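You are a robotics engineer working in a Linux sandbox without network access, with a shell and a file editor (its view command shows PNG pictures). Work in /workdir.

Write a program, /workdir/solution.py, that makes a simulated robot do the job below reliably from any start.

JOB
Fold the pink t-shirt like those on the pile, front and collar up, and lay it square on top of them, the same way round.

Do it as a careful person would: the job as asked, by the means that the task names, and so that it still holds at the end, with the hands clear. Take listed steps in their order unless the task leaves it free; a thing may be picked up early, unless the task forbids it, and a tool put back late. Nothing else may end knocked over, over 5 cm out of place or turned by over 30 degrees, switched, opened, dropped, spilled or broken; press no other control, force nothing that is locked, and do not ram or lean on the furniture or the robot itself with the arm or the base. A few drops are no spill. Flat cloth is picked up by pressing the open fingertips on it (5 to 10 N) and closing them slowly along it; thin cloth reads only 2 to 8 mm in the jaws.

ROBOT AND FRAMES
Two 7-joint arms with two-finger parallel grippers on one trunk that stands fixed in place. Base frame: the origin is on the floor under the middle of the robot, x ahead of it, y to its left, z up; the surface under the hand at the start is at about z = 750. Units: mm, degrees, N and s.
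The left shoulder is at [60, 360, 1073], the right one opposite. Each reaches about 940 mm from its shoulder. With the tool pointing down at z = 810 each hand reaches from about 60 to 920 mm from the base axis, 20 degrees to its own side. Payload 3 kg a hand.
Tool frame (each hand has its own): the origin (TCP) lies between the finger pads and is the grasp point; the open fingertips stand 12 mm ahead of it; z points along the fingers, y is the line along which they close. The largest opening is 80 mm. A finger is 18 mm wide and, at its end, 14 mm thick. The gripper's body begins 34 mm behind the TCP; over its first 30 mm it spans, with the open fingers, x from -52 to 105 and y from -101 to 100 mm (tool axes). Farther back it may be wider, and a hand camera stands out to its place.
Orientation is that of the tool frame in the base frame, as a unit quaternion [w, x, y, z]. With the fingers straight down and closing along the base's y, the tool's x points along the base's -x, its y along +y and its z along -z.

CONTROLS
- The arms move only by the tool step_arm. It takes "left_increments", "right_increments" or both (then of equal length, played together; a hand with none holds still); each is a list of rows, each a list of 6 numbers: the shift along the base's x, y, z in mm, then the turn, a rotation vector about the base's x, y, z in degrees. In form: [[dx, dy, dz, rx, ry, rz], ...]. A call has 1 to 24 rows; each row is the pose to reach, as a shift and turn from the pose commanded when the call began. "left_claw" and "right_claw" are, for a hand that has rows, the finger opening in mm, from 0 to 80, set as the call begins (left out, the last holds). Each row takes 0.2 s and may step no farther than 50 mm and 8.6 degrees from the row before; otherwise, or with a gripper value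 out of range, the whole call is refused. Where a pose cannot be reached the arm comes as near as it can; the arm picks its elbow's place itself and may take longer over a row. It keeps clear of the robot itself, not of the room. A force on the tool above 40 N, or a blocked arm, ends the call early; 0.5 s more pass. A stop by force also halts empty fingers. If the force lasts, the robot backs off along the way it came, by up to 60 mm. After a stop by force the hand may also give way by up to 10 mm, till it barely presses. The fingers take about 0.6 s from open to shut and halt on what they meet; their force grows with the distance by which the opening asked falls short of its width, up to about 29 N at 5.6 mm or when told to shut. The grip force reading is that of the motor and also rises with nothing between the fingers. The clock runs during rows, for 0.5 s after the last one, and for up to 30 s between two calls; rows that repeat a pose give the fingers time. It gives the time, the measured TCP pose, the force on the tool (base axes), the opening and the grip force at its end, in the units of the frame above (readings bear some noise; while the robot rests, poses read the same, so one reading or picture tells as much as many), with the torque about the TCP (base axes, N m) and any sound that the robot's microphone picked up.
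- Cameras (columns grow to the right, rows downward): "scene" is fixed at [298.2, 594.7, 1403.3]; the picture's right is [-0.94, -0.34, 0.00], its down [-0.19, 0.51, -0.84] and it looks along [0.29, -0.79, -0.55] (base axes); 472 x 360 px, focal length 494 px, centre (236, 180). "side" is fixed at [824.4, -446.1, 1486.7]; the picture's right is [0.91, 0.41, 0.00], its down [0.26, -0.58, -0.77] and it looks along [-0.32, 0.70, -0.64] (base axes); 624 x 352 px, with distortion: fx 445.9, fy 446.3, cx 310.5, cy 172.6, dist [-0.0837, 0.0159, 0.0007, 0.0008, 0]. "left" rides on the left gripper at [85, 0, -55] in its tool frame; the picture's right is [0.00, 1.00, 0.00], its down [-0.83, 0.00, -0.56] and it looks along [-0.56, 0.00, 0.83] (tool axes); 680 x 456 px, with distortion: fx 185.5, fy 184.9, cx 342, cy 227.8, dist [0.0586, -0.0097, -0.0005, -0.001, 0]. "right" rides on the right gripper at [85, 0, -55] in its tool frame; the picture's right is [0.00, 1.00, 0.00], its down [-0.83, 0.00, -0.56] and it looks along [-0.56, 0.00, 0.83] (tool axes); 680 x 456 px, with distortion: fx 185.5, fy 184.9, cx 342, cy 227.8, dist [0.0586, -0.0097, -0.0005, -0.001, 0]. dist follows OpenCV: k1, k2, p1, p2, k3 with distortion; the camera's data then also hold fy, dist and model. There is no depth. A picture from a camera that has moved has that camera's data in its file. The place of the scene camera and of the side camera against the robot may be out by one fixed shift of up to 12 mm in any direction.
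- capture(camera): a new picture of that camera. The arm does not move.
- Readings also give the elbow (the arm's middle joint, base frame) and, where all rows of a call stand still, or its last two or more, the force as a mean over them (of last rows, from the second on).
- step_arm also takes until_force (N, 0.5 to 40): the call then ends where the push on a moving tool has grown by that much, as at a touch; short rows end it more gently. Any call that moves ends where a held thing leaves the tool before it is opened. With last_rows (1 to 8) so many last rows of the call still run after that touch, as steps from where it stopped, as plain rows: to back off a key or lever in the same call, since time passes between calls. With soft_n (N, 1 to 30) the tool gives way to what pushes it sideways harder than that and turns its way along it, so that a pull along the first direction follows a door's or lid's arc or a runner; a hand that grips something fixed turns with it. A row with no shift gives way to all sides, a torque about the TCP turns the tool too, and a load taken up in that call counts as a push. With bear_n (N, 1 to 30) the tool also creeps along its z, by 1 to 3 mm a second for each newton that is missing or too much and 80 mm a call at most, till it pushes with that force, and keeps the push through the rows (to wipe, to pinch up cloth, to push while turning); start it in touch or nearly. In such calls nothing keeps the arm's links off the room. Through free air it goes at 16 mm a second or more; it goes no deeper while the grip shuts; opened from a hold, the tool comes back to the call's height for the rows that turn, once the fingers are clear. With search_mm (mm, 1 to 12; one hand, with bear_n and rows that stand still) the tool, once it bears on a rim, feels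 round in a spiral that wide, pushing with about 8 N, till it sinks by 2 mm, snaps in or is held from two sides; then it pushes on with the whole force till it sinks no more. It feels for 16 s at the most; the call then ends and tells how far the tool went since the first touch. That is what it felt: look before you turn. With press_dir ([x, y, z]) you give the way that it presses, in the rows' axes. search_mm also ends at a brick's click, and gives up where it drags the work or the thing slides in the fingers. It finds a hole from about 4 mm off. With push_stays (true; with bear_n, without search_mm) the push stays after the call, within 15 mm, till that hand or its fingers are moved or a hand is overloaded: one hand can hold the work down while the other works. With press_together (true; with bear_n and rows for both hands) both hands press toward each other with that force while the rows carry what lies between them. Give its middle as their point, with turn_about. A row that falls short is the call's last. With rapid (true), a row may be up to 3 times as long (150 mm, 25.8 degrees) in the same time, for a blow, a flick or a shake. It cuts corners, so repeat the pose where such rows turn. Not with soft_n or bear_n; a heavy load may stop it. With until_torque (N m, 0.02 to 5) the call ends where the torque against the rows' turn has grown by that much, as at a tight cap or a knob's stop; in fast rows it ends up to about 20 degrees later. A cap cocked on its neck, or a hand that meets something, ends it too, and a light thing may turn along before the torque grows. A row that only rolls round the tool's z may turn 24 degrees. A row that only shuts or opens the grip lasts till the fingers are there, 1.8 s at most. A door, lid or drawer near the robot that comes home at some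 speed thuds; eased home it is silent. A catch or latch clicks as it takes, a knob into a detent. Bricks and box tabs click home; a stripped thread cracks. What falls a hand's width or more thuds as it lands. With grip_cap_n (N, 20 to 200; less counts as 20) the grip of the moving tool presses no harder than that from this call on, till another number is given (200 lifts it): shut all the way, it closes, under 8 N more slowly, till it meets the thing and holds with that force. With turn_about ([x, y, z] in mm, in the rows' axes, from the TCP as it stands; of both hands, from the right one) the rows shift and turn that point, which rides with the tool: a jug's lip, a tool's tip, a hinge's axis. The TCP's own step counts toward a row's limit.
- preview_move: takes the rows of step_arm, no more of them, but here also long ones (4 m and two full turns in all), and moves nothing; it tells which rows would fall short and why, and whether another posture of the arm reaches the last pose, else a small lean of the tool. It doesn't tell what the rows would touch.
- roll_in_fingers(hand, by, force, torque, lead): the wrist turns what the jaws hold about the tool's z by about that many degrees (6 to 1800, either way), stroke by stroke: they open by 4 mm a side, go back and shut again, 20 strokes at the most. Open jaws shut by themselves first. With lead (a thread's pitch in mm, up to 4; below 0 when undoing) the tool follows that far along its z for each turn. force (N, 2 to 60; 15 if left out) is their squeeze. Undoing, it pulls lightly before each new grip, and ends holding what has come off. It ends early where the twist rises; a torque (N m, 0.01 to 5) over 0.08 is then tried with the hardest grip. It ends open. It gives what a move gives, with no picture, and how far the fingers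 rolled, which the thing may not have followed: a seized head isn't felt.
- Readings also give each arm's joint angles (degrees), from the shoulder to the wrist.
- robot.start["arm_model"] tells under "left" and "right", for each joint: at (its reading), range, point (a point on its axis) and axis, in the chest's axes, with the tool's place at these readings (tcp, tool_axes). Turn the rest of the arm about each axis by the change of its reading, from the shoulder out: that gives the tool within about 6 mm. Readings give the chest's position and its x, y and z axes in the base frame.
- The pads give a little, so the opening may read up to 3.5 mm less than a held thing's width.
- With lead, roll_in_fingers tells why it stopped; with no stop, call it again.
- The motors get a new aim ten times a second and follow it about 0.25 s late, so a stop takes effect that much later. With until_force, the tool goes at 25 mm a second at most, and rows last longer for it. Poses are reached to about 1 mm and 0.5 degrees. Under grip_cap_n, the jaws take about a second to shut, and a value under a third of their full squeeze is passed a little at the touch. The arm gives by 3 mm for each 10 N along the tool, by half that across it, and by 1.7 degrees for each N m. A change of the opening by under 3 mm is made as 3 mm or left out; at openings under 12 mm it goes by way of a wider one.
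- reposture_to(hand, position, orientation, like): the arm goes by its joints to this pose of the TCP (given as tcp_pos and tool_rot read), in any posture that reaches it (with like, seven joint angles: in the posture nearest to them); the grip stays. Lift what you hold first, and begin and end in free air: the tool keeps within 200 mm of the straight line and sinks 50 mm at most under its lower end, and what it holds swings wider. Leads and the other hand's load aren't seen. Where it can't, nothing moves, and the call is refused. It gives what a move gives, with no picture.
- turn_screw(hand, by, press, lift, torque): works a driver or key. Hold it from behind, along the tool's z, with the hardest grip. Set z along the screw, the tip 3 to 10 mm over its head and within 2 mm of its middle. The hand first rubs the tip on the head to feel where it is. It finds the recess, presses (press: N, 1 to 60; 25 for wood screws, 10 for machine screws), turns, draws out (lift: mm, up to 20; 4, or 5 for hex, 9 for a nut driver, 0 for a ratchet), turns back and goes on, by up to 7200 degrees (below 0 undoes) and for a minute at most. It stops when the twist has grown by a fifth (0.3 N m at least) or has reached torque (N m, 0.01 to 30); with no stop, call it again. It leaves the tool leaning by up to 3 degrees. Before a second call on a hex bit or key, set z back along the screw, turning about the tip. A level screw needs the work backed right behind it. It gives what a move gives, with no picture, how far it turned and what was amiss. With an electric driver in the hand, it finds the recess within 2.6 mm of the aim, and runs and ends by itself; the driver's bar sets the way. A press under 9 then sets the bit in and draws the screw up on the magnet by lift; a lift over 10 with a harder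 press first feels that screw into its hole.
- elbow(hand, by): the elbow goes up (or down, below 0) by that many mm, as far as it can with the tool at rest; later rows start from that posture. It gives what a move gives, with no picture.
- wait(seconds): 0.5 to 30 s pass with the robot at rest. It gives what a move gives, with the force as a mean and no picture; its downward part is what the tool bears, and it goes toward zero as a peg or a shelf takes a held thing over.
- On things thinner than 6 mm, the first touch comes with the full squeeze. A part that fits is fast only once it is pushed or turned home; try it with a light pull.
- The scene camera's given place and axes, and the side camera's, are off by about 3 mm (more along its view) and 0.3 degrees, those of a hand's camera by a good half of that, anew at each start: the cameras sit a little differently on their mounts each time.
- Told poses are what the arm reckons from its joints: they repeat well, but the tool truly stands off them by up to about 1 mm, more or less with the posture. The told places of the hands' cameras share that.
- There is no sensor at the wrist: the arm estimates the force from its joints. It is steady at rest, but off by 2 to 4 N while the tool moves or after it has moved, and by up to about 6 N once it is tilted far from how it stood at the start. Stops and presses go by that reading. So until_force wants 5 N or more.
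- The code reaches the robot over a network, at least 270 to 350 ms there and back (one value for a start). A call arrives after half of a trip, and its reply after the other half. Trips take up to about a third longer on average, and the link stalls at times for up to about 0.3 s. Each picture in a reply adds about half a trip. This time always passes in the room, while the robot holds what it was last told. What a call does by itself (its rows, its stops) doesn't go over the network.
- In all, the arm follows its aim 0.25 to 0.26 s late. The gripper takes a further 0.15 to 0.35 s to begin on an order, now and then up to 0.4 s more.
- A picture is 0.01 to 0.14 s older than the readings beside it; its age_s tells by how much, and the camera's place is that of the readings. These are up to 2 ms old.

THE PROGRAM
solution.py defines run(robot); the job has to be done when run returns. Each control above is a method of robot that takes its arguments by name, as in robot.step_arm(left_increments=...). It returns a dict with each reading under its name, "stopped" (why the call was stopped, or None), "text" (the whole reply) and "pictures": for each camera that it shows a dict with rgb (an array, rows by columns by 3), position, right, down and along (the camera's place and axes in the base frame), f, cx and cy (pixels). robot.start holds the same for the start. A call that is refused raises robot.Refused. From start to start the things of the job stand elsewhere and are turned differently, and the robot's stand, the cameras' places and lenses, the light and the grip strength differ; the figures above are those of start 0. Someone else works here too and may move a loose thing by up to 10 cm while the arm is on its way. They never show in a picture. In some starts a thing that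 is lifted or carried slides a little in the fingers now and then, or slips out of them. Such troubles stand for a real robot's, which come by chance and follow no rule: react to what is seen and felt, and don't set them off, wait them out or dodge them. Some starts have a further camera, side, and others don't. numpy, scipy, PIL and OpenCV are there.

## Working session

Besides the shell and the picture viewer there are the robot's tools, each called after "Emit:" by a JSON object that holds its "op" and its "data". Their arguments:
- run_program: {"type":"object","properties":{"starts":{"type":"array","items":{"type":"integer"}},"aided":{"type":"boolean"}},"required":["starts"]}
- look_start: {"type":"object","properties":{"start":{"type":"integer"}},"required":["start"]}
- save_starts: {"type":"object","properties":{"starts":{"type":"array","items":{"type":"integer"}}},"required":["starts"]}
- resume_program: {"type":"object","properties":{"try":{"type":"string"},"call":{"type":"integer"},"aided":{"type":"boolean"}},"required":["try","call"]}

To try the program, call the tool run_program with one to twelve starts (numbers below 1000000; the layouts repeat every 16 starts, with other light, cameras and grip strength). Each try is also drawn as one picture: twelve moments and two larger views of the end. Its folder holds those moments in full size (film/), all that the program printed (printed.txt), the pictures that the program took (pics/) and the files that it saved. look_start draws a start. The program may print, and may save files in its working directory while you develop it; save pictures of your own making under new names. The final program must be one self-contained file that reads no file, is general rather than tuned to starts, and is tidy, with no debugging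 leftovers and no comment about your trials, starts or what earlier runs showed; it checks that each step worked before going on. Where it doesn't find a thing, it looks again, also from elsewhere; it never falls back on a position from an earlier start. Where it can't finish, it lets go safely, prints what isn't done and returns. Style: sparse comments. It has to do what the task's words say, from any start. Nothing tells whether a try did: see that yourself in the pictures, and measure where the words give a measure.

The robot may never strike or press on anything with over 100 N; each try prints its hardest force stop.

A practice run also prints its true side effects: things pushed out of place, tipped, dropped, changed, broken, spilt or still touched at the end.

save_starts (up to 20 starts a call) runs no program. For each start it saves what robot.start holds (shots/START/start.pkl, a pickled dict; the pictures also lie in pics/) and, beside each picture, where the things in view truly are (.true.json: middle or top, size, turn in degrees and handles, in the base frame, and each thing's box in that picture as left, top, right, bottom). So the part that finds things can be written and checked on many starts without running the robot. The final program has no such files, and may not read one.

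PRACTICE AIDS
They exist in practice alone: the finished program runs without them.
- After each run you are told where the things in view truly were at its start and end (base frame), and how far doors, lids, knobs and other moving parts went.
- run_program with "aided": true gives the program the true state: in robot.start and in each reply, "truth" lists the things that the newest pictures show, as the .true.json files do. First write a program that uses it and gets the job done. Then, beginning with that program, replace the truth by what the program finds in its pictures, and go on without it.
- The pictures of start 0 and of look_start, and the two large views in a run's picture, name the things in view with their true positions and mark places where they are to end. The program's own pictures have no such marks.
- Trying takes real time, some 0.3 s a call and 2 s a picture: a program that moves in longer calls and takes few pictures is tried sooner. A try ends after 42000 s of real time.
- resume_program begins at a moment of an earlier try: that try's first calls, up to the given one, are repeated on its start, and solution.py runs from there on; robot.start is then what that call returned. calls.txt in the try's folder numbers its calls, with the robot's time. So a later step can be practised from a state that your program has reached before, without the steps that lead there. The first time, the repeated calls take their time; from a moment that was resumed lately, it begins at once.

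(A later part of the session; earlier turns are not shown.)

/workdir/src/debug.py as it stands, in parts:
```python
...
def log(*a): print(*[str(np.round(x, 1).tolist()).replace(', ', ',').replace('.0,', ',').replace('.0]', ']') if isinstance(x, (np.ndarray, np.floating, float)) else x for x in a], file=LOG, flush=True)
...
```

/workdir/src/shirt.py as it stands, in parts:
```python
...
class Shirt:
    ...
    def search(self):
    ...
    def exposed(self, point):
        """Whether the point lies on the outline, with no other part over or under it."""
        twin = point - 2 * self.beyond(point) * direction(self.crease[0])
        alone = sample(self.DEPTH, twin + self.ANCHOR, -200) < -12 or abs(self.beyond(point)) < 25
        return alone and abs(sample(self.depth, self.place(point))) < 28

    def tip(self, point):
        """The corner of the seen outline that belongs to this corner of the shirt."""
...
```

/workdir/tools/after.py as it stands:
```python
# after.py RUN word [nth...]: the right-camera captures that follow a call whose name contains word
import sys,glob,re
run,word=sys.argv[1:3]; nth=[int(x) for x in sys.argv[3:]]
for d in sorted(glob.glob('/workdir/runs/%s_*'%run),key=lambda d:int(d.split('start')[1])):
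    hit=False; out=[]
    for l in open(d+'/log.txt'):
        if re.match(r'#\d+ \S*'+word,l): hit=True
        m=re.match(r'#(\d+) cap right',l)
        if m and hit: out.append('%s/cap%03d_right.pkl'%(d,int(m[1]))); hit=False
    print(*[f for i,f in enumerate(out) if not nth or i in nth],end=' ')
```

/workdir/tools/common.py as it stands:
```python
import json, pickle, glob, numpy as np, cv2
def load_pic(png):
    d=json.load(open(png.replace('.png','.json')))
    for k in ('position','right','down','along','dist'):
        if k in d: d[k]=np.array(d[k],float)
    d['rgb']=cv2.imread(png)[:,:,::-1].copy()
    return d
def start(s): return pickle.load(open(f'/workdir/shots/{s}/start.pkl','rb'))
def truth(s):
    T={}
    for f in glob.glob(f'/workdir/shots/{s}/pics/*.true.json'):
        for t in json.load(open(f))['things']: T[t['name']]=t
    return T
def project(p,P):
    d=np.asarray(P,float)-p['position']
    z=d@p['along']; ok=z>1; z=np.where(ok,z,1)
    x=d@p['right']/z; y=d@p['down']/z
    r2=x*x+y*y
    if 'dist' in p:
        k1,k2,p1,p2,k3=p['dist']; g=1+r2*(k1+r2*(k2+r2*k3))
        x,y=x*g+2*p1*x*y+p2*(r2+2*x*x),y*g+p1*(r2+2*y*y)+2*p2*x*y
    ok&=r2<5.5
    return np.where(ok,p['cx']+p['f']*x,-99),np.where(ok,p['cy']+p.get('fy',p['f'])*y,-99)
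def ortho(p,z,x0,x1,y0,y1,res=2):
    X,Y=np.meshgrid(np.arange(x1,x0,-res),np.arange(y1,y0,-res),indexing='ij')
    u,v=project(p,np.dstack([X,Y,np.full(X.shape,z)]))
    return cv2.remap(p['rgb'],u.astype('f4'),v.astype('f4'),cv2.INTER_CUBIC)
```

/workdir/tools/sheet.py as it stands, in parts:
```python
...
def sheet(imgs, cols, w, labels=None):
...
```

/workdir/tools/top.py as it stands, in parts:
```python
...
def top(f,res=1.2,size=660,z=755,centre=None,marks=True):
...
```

View /workdir/v/a.png

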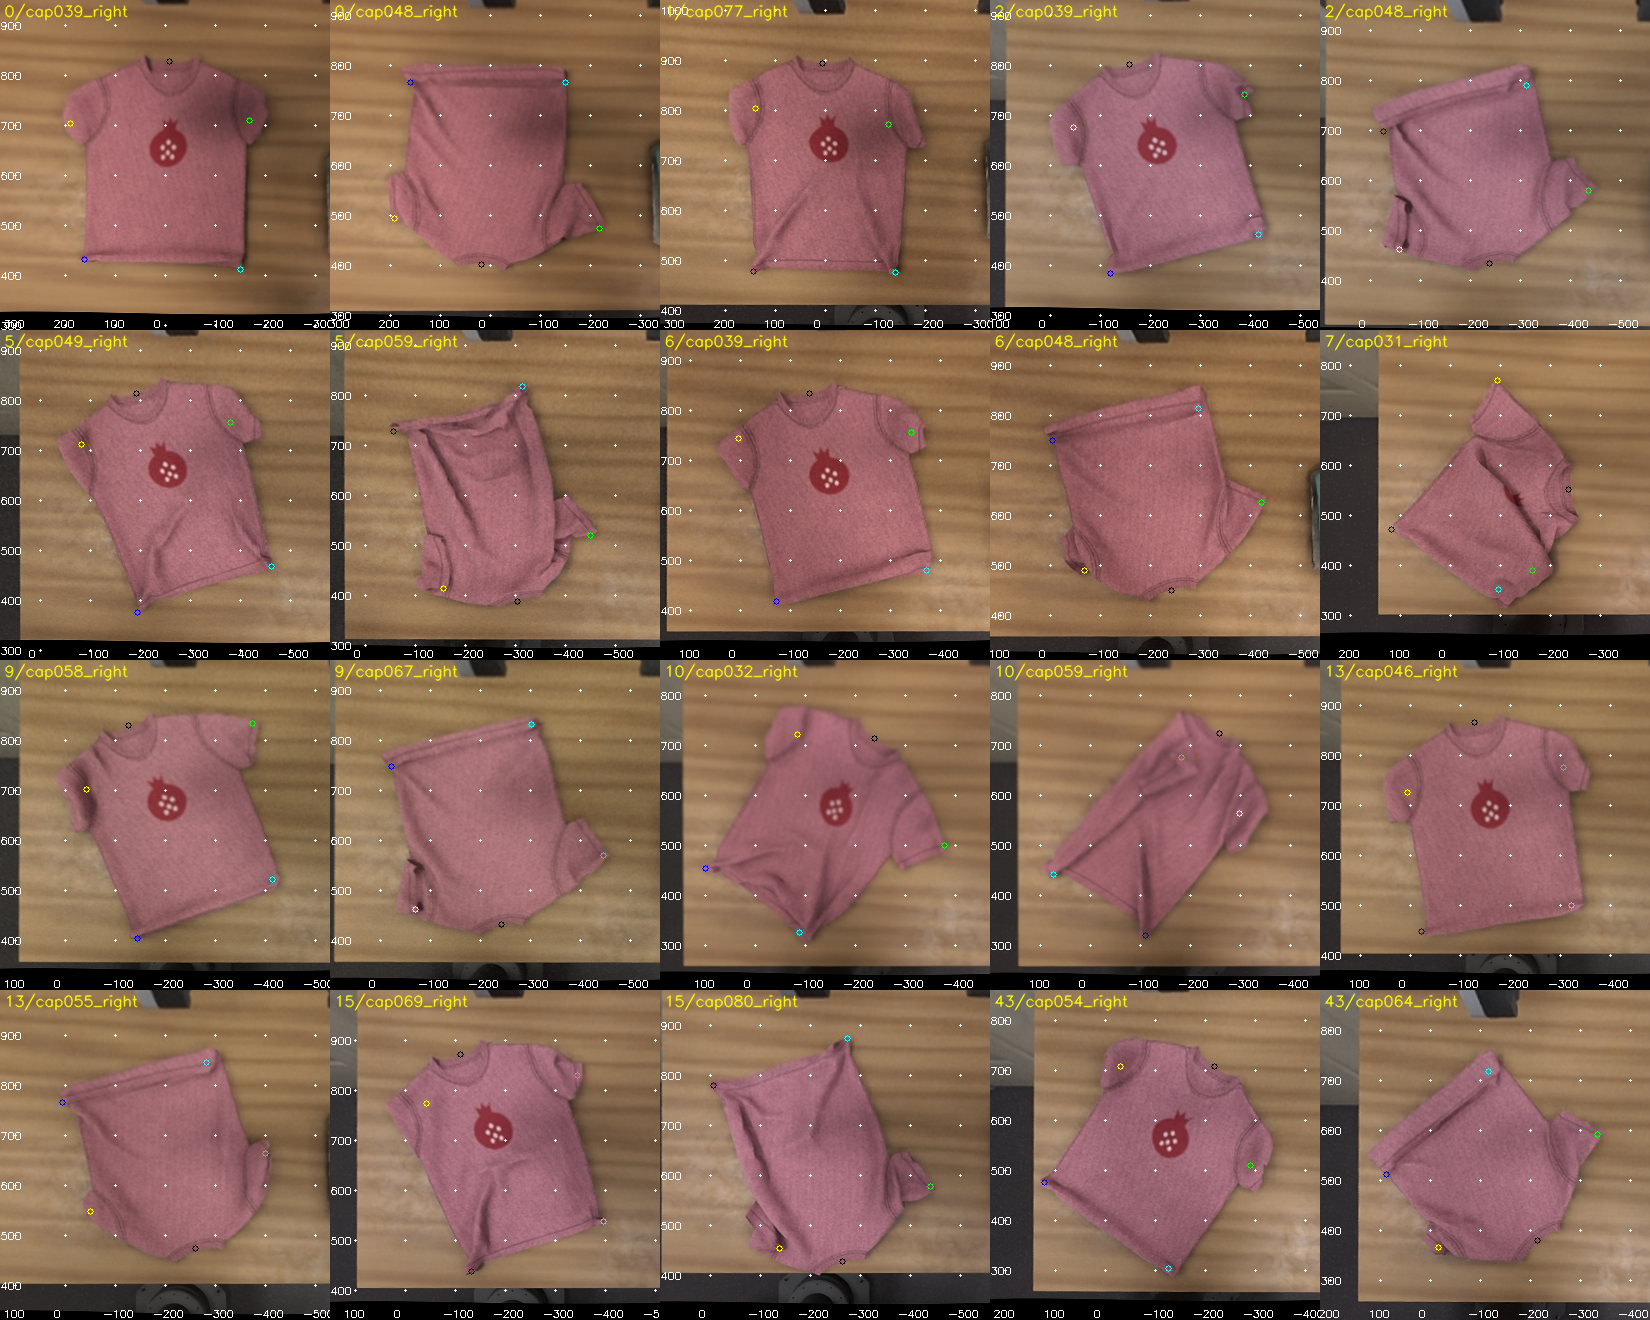

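```bash
cd /workdir && cat > tools/trail.py <<'E'
# trail.py RUN nth...: trailing ends with the place of the pinch
import sys,glob,re; sys.path.insert(0,'/workdir/tools')
from top import *
ims=[];names=[]; nth=[int(x) for x in sys.argv[2:]]
for d in sorted(glob.glob('/workdir/runs/%s_*'%sys.argv[1]),key=lambda d:int(d.split('start')[1])):
    L=open(d+'/log.txt').read().split('\n'); k=-1
    for i,l in enumerate(L):
        m=re.match(r'#(\d+) take_lowest',l)
        if m:
            fs=glob.glob(d+'/cap%03d_*.pkl'%(int(m[1])+1)); pl=[x for x in L[i:] if 'pinch<take' in x]
            if not fs or not pl: continue
            k+=1
            if k not in nth: continue
            g=eval(re.search(r'[lr] (\[.*?\])',pl[0])[1])
            c=np.array([g[0]+40,g[1]+(-110 if 'left' in fs[0] else 110)]); res=440/400
            im=top(fs[0],res,440,centre=c)
            cv2.drawMarker(im,(int((c[1]+220-g[1])/res),int((c[0]+220-g[0])/res)),(255,255,255),0,10,1)
            ims.append(im); names.append(d.split('start')[1]+' '+str(g))
cv2.imwrite('/workdir/v/a.png',sheet(ims,4 if len(ims)<13 else 6,400 if len(ims)<13 else 280,names))
E
python3 tools/trail.py 013 1; python3 - <<'E'
import json
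for x in json.load(open('/workdir/shots/0/pics/000_scene.true.json'))['things']:
    if 'shirt' in x['name']: print(x)
E
```

```text
{'name': 'pink t-shirt', 'centre': [602.0, 41.0, 772.0], 'corners': [[490.0, 38.0, 765.0], [593.0, -54.0, 767.0], [712.0, 57.0, 760.0], [563.0, 163.0, 755.0]], 'top_z': 815.0, 'own_corners': [[549.0, 24.0, 753.0], [607.0, 46.0, 752.0], [627.0, -25.0, 751.0], [574.0, 160.0, 751.0]], 'lies_open': 0.22, 'neck': [652.0, 69.0, 752.0], 'box': [121, 239, 242, 352]}
{'name': 'folded teal t-shirt', 'centre': [540.0, -415.0, 781.0], 'size': [189.0, 229.0, 21.0], 'yaw': -89.0, 'tilt': 0, 'foot_top_z': [771.0, 792.0], 'box': [236, 137, 335, 187]}
{'name': 'folded cream t-shirt', 'centre': [550.0, -411.0, 760.0], 'size': [189.0, 229.0, 21.0], 'yaw': -91.0, 'tilt': 0, 'foot_top_z': [748.0, 772.0], 'box': [233, 152, 328, 196]}
```

View /workdir/v/a.png

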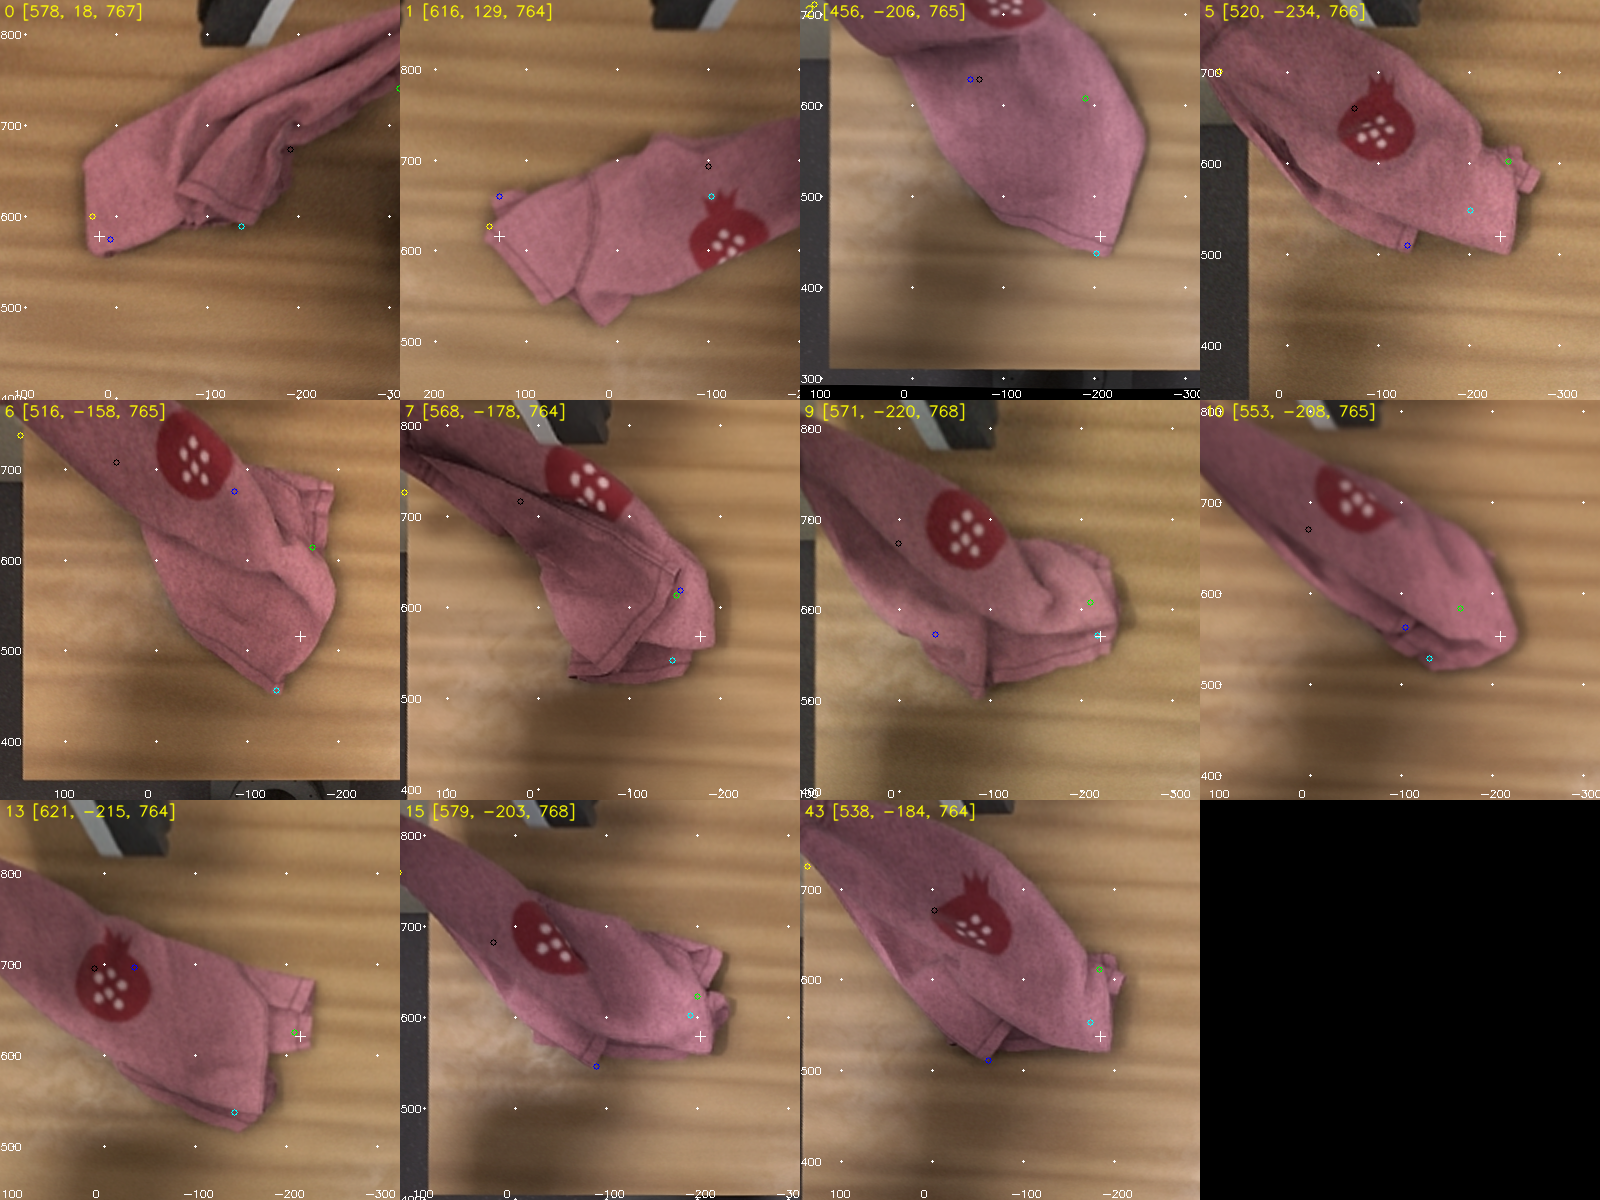

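```bash
cd /workdir && python3 tools/top.py 5 330 $(python3 tools/after.py 013 'fold<fold') && for s in 0 1 2 5 6 7 9 10 13 15 43; do echo $s $(grep -c 'fold<fold' runs/013_start$s/log.txt); done
```

```text
0 5
1 0
2 0
5 0
6 0
7 0
9 3
10 0
13 3
15 0
43 0
```

View /workdir/v/a.png

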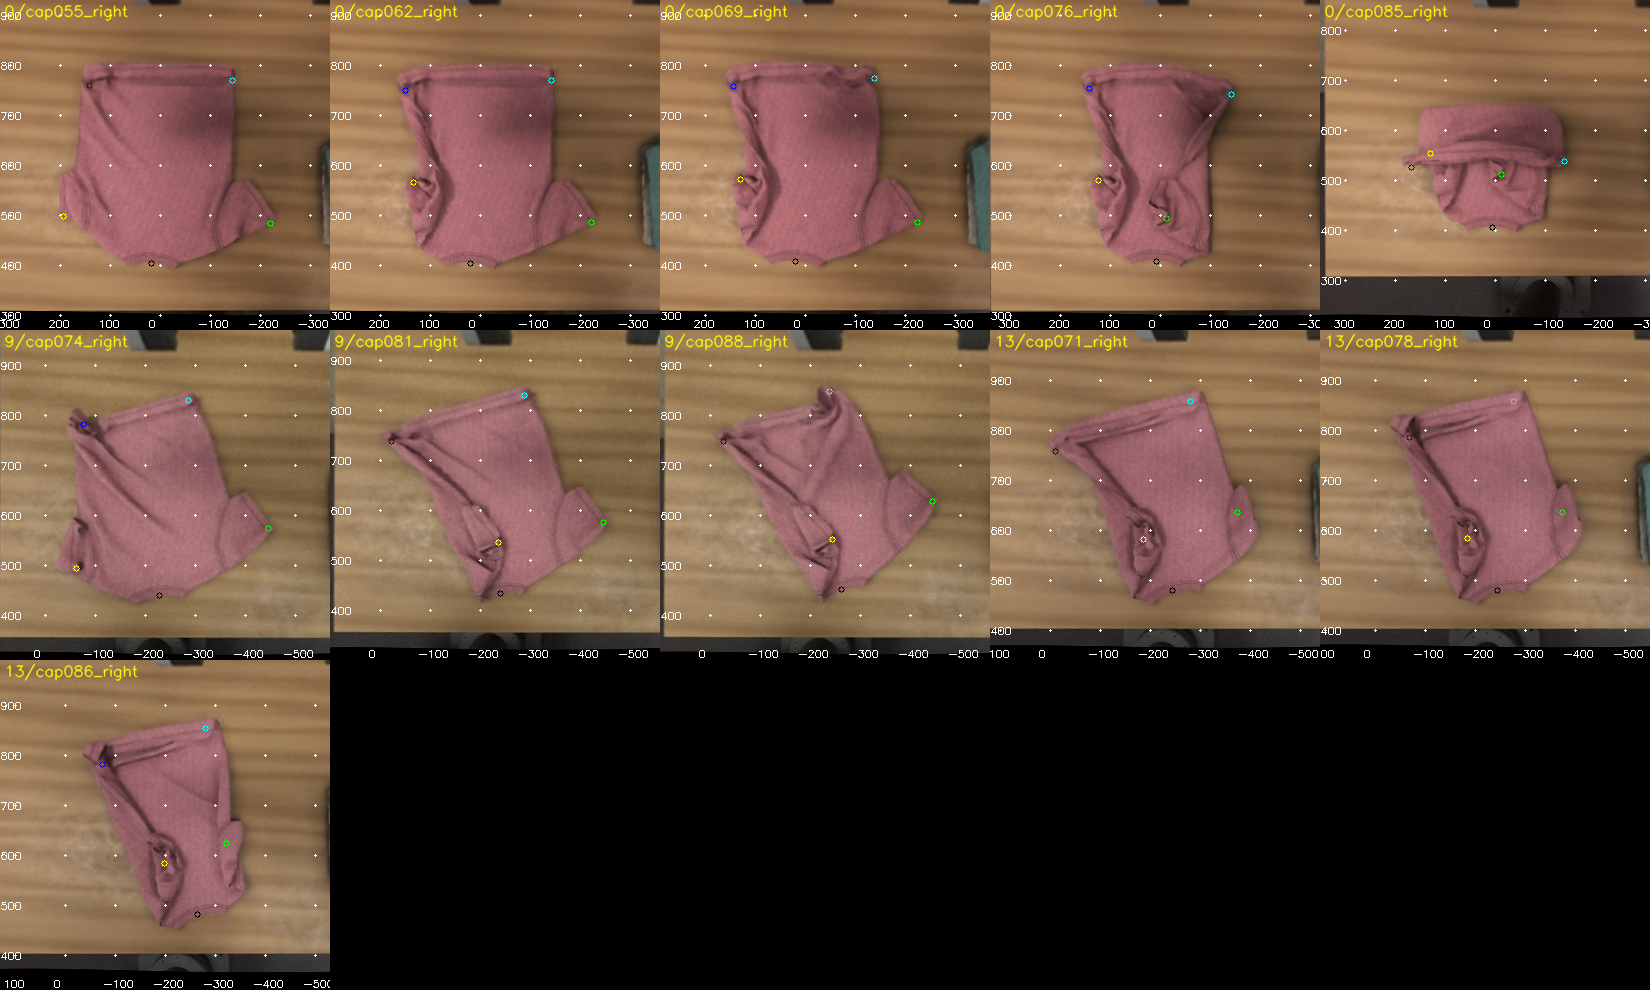

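```bash
cd /workdir && cat tools/fit_test.py tools/common.py; python3 tools/top.py 7 240 $(python3 tools/after.py 013 stretch_and_lay 1 2 3 4 5)
```

```text
import sys,pickle,time; sys.path.insert(0,'/workdir/tools')
from common import *; from sheet import sheet; import common
G={}; exec(open('/workdir/src/core.py').read()+open('/workdir/src/shirt.py').read(),G)
def mask_of(pics):
    vs=[G['View'](p) for p in pics]
    pink=np.any([v.pink for v in vs],0)&~np.any([v.wood for v in vs],0)
    return G['biggest'](G['closed'](G['opened'](pink,3),4))
def draw(p,sh,res=1.3,size=640,t=None):
    c=np.round((sh.edge.min(0)+sh.edge.max(0))/2,-1)
    im=ortho(p,754,c[0]-size/2,c[0]+size/2,c[1]-size/2,c[1]+size/2,res)[:,:,::-1].copy()
    im=np.clip(im*(150/np.percentile(im,85)),0,255).astype(np.uint8)
    px=lambda q:(int(round((c[1]+size/2-q[1])/res)),int(round((c[0]+size/2-q[0])/res)))
    for q in sh.place(G['along_polygon'](sh.POLYGON,160)): cv2.circle(im,px(q),1,(255,255,0),-1)
    for s in (1,-1):
        for k,o in ((G['HEM'],(-1,1)),(G['SLEEVE'],(.25,1))):
            k=G['mirrored'](k,s); cv2.circle(im,px(sh.tip(k)),4,(0,255,0) if sh.exposed(k) else (0,0,255),1)
    cv2.putText(im,'e%.1f s%.2f,%.2f cr%.0f,%.0f %s'%(sh.error,*sh.scale,*sh.crease,'FLAT' if sh.flat else ''),(4,im.shape[0]-6),0,0.5,(255,255,255),1)
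    return im
if __name__=='__main__':
    ims=[]
    for grp in sys.argv[1:]:
        pics=[pickle.load(open(f,'rb'))[0] for f in grp.split(',')]
        m=mask_of(pics); t=time.time(); sh=G['Shirt'](m); print('%.2fs'%(time.time()-t),sh.error,sh.values.round(2))
        ims.append(draw(pics[0],sh))
    cv2.imwrite('/workdir/v/a.png',sheet(ims,3,492))
import json, pickle, glob, numpy as np, cv2
def load_pic(png):
    d=json.load(open(png.replace('.png','.json')))
    for k in ('position','right','down','along','dist'):
        if k in d: d[k]=np.array(d[k],float)
    d['rgb']=cv2.imread(png)[:,:,::-1].copy()
    return d
def start(s): return pickle.load(open(f'/workdir/shots/{s}/start.pkl','rb'))
def truth(s):
    T={}
    for f in glob.glob(f'/workdir/shots/{s}/pics/*.true.json'):
        for t in json.load(open(f))['things']: T[t['name']]=t
    return T
def project(p,P):
    d=np.asarray(P,float)-p['position']
    z=d@p['along']; ok=z>1; z=np.where(ok,z,1)
    x=d@p['right']/z; y=d@p['down']/z
    r2=x*x+y*y
    if 'dist' in p:
        k1,k2,p1,p2,k3=p['dist']; g=1+r2*(k1+r2*(k2+r2*k3))
        x,y=x*g+2*p1*x*y+p2*(r2+2*x*x),y*g+p1*(r2+2*y*y)+2*p2*x*y
    ok&=r2<5.5
    return np.where(ok,p['cx']+p['f']*x,-99),np.where(ok,p['cy']+p.get('fy',p['f'])*y,-99)
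def ortho(p,z,x0,x1,y0,y1,res=2):
    X,Y=np.meshgrid(np.arange(x1,x0,-res),np.arange(y1,y0,-res),indexing='ij')
    u,v=project(p,np.dstack([X,Y,np.full(X.shape,z)]))
    return cv2.remap(p['rgb'],u.astype('f4'),v.astype('f4'),cv2.INTER_CUBIC)
```

View /workdir/v/a.png

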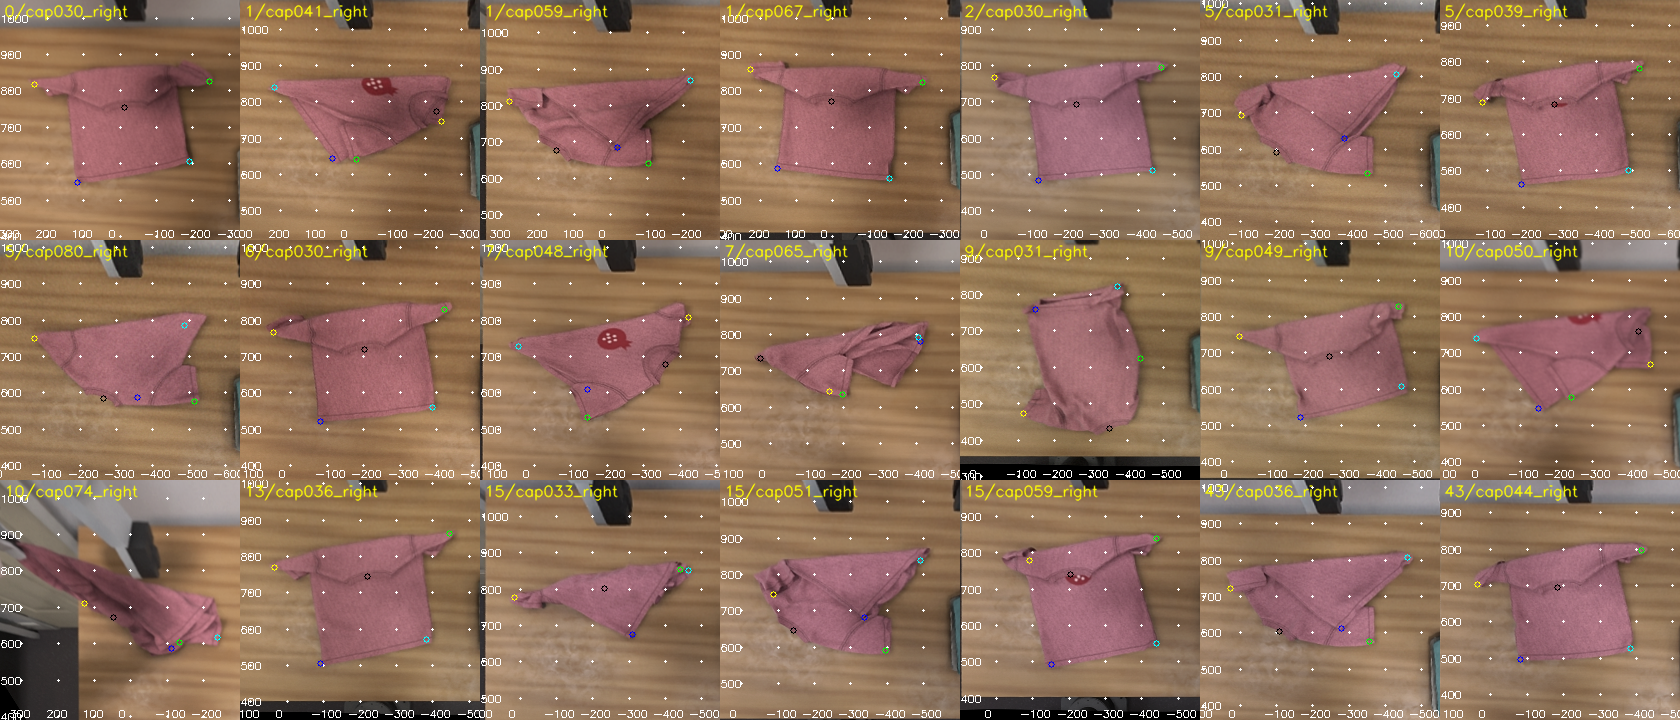

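```bash
cd /workdir && cat > tools/data.py <<'E'
import sys,glob,re,pickle,os; sys.path.insert(0,'/workdir/tools')
import numpy as np
def lays(run,words=('stretch_and_lay','lay_by')):
    out=[]
    for d in sorted(glob.glob('/workdir/runs/%s_*'%run),key=lambda d:int(d.split('start')[1])):
        hit=None
        for l in open(d+'/log.txt'):
            m=re.match(r'#\d+ (\S*)',l)
            if m and any(w in m[1] for w in words): hit=m[1]
            elif m and m[1].startswith('take_low'): hit=None
            m=re.match(r'#(\d+) cap right',l)
            if m and hit:
                n=int(m[1]); fl='%s/cap%03d_left.pkl'%(d,n-1)
                if os.path.exists(fl): out.append((d.split('start')[1]+'/%d'%n,hit,fl,'%s/cap%03d_right.pkl'%(d,n)))
                hit=None
    return out
def load(item):
    l=pickle.load(open(item[2],'rb')); r=pickle.load(open(item[3],'rb'))
    return [l[0],r[0]],r[1]
def source(*names):
    G={}; exec(''.join(open('/workdir/src/%s.py'%n).read() for n in names),G); return G
def mask_of(G,vs):
    pink=np.any([v.pink for v in vs],0)&~np.any([v.wood for v in vs],0)
    return G['biggest'](G['closed'](G['opened'](pink,3),4))
E
cat > /tmp/t1.py <<'E'
import sys; sys.path.insert(0,'/workdir/tools')
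from data import *; import time
G=source('core','shirt'); out=[]
for it in lays('013'):
    pics,t=load(it); vs=[G['View'](p) for p in pics]; m=mask_of(G,vs); sh=G['Shirt'](m)
    oc=np.array(t['own_corners'])[:,:2]
    def d(pt,idx):
        P=[sh.tip(G['mirrored'](pt,s)) for s in(1,-1)]; ex=''.join('x' if sh.exposed(G['mirrored'](pt,s)) else '-' for s in (1,-1))
        return ex,min(max(np.linalg.norm(P[0]-oc[i]),np.linalg.norm(P[1]-oc[j])) for i,j in(idx,idx[::-1])).round()
    print(it[0],it[1][:9],'err %.1f'%sh.error,sh.scale.round(2),sh.crease.round(),'area %d'%(G['area'](m)/1e3),'hem',*d(G['HEM'],(0,1)),'slv',*d(G['SLEEVE'],(2,3)))
E
python3 /tmp/t1.py
```

```text
0/21 stretch_a err 5.4 [0.94 0.99] [146.  25.] area 77 hem -x 28.0 slv xx 6.0
0/30 stretch_a err 5.7 [1.05 0.97] [-4. 75.] area 100 hem xx 6.0 slv xx 16.0
0/39 lay_by_he err 5.6 [1.   0.98] [264. 175.] area 132 hem xx 4.0 slv -- 64.0
0/48 lay_by_he err 5.0 [0.99 0.97] [314. 187.] area 128 hem xx 31.0 slv x- 74.0
1/22 stretch_a err 47.1 [0.86 0.86] [  0. 400.] area 57 hem -x 229.0 slv x- 272.0
1/41 stretch_a err 3.8 [1.02 0.92] [53. -3.] area 74 hem x- 12.0 slv -x 59.0
1/59 stretch_a err 4.3 [0.9  1.02] [323. -32.] area 77 hem -x 77.0 slv xx 9.0
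1/67 stretch_a err 4.9 [1.02 0.97] [ 0. 81.] area 98 hem xx 3.0 slv xx 14.0
1/77 lay_by_he err 6.8 [1.02 0.94] [ 98. 169.] area 128 hem xx 4.0 slv -- 72.0
2/21 stretch_a err 8.4 [1.03 0.94] [218.  16.] area 80 hem x- 69.0 slv xx 15.0
2/30 stretch_a err 4.3 [1.03 0.98] [358.  85.] area 102 hem xx 3.0 slv xx 17.0
2/39 lay_by_he err 6.2 [1.   0.97] [ 97. 180.] area 133 hem xx 10.0 slv -x 47.0
2/48 lay_by_he err 7.2 [0.9  0.95] [  0. 400.] area 120 hem xx 49.0 slv xx 32.0
2/57 lay_by_he err 8.8 [0.86 0.94] [  0. 400.] area 114 hem xx 29.0 slv -x 38.0
2/66 lay_by_he err 10.0 [0.86 0.95] [  0. 400.] area 113 hem xx 28.0 slv -x 46.0
5/22 stretch_a err 5.4 [0.99 0.9 ] [336.  13.] area 68 hem xx 33.0 slv xx 13.0
5/31 stretch_a err 4.6 [0.99 0.96] [225.  48.] area 87 hem x- 108.0 slv xx 33.0
5/39 stretch_a err 5.4 [1.04 0.96] [-0. 86.] area 100 hem xx 6.0 slv xx 29.0
5/49 lay_by_he err 5.1 [1.03 0.92] [ 98. 171.] area 127 hem xx 9.0 slv -- 59.0
5/59 lay_by_he err 8.5 [0.96 0.87] [264. 141.] area 106 hem x- 37.0 slv x- 23.0
5/80 stretch_a err 4.0 [0.91 0.98] [212.  45.] area 82 hem x- 65.0 slv xx 13.0
6/21 stretch_a err 4.0 [0.93 1.02] [328. -21.] area 78 hem -x 85.0 slv xx 19.0
6/30 stretch_a err 3.9 [1.04 1.01] [ 1. 78.] area 104 hem xx 3.0 slv xx 22.0
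6/39 lay_by_he err 6.6 [0.99 0.98] [ 95. 174.] area 132 hem xx 10.0 slv -- 41.0
6/48 lay_by_he err 7.4 [0.94 0.98] [306. 192.] area 122 hem xx 44.0 slv x- 75.0
6/58 lay_by_he err 7.8 [0.93 0.96] [305. 180.] area 118 hem xx 38.0 slv -- 71.0
6/67 lay_by_he err 9.6 [0.91 0.98] [309. 193.] area 117 hem xx 10.0 slv -- 65.0
6/76 lay_by_he err 12.2 [1.14 0.87] [174. 100.] area 114 hem -x 329.0 slv -x 239.0
7/22 stretch_a err 4.4 [1.01 0.91] [335.  -1.] area 72 hem xx 31.0 slv xx 14.0
7/31 lay_by_he err 14.4 [1.   0.87] [332.  89.] area 89 hem xx 31.0 slv -- 30.0
7/48 stretch_a err 5.3 [0.99 0.99] [133.   9.] area 78 hem -x 75.0 slv -x 9.0
7/65 stretch_a err 51.4 [0.86 0.95] [  0. 400.] area 55 hem -- 334.0 slv -- 307.0
9/22 stretch_a err 6.4 [0.98 0.86] [120.  25.] area 71 hem xx 327.0 slv xx 321.0
9/31 stretch_a err 6.5 [0.95 0.99] [ 84. 100.] area 104 hem -x 26.0 slv -x 238.0
9/49 stretch_a err 5.7 [0.97 0.97] [-3. 71.] area 90 hem xx 19.0 slv x- 16.0
9/58 lay_by_he err 5.0 [1.01 0.98] [ 92. 178.] area 134 hem xx 17.0 slv -x 56.0
9/67 lay_by_he err 4.3 [0.98 0.98] [262. 181.] area 131 hem xx 30.0 slv x- 35.0
10/22 stretch_a err 4.3 [0.95 0.98] [208.   7.] area 75 hem xx 30.0 slv xx 10.0
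10/32 lay_by_he err 4.5 [1. 1.] [100. 140.] area 125 hem -x 26.0 slv -x 54.0
10/50 stretch_a err 2.9 [1.04 0.96] [56.  9.] area 80 hem xx 6.0 slv -x 87.0
10/59 lay_by_he err 5.6 [1.02 0.95] [80. 81.] area 100 hem xx 12.0 slv -x 201.0
13/27 stretch_a err 5.0 [1.01 1.02] [140.  41.] area 92 hem -x 127.0 slv xx 11.0
13/36 stretch_a err 4.3 [1.02 0.98] [-1. 89.] area 103 hem xx 11.0 slv xx 13.0
13/46 lay_by_he err 5.4 [0.99 0.99] [ 84. 200.] area 132 hem xx 23.0 slv -- 58.0
13/55 lay_by_he err 7.5 [0.94 0.96] [309. 183.] area 119 hem xx 33.0 slv -- 37.0
13/64 lay_by_he err 6.3 [0.93 0.97] [ 90. 188.] area 123 hem xx 28.0 slv -x 58.0
15/24 stretch_a err 6.8 [0.96 0.93] [332.  14.] area 70 hem x- 3.0 slv xx 17.0
15/33 stretch_a err 47.1 [0.86 0.86] [  0. 400.] area 48 hem -- 221.0 slv -x 230.0
15/51 stretch_a err 5.0 [1.01 0.97] [224.  44.] area 88 hem x- 100.0 slv xx 69.0
15/59 stretch_a err 6.1 [1.1  0.95] [-3. 85.] area 104 hem xx 8.0 slv -x 59.0
15/69 lay_by_he err 5.7 [1.03 0.94] [ 96. 161.] area 129 hem xx 10.0 slv -x 73.0
15/80 lay_by_he err 7.0 [1.02 0.97] [270. 125.] area 119 hem x- 10.0 slv x- 93.0
43/21 stretch_a err 6.2 [0.99 0.86] [123.  21.] area 71 hem -x 330.0 slv xx 332.0
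43/36 stretch_a err 3.6 [1.01 0.98] [219.  18.] area 82 hem x- 48.0 slv xx 20.0
43/44 stretch_a err 6.5 [1.01 0.97] [362.  84.] area 99 hem xx 5.0 slv x- 21.0
43/54 lay_by_he err 7.1 [0.97 0.99] [289. 200.] area 128 hem xx 11.0 slv -- 48.0
43/64 lay_by_he err 12.3 [1.01 0.95] [183. 146.] area 112 hem -- 42.0 slv x- 13.0
```

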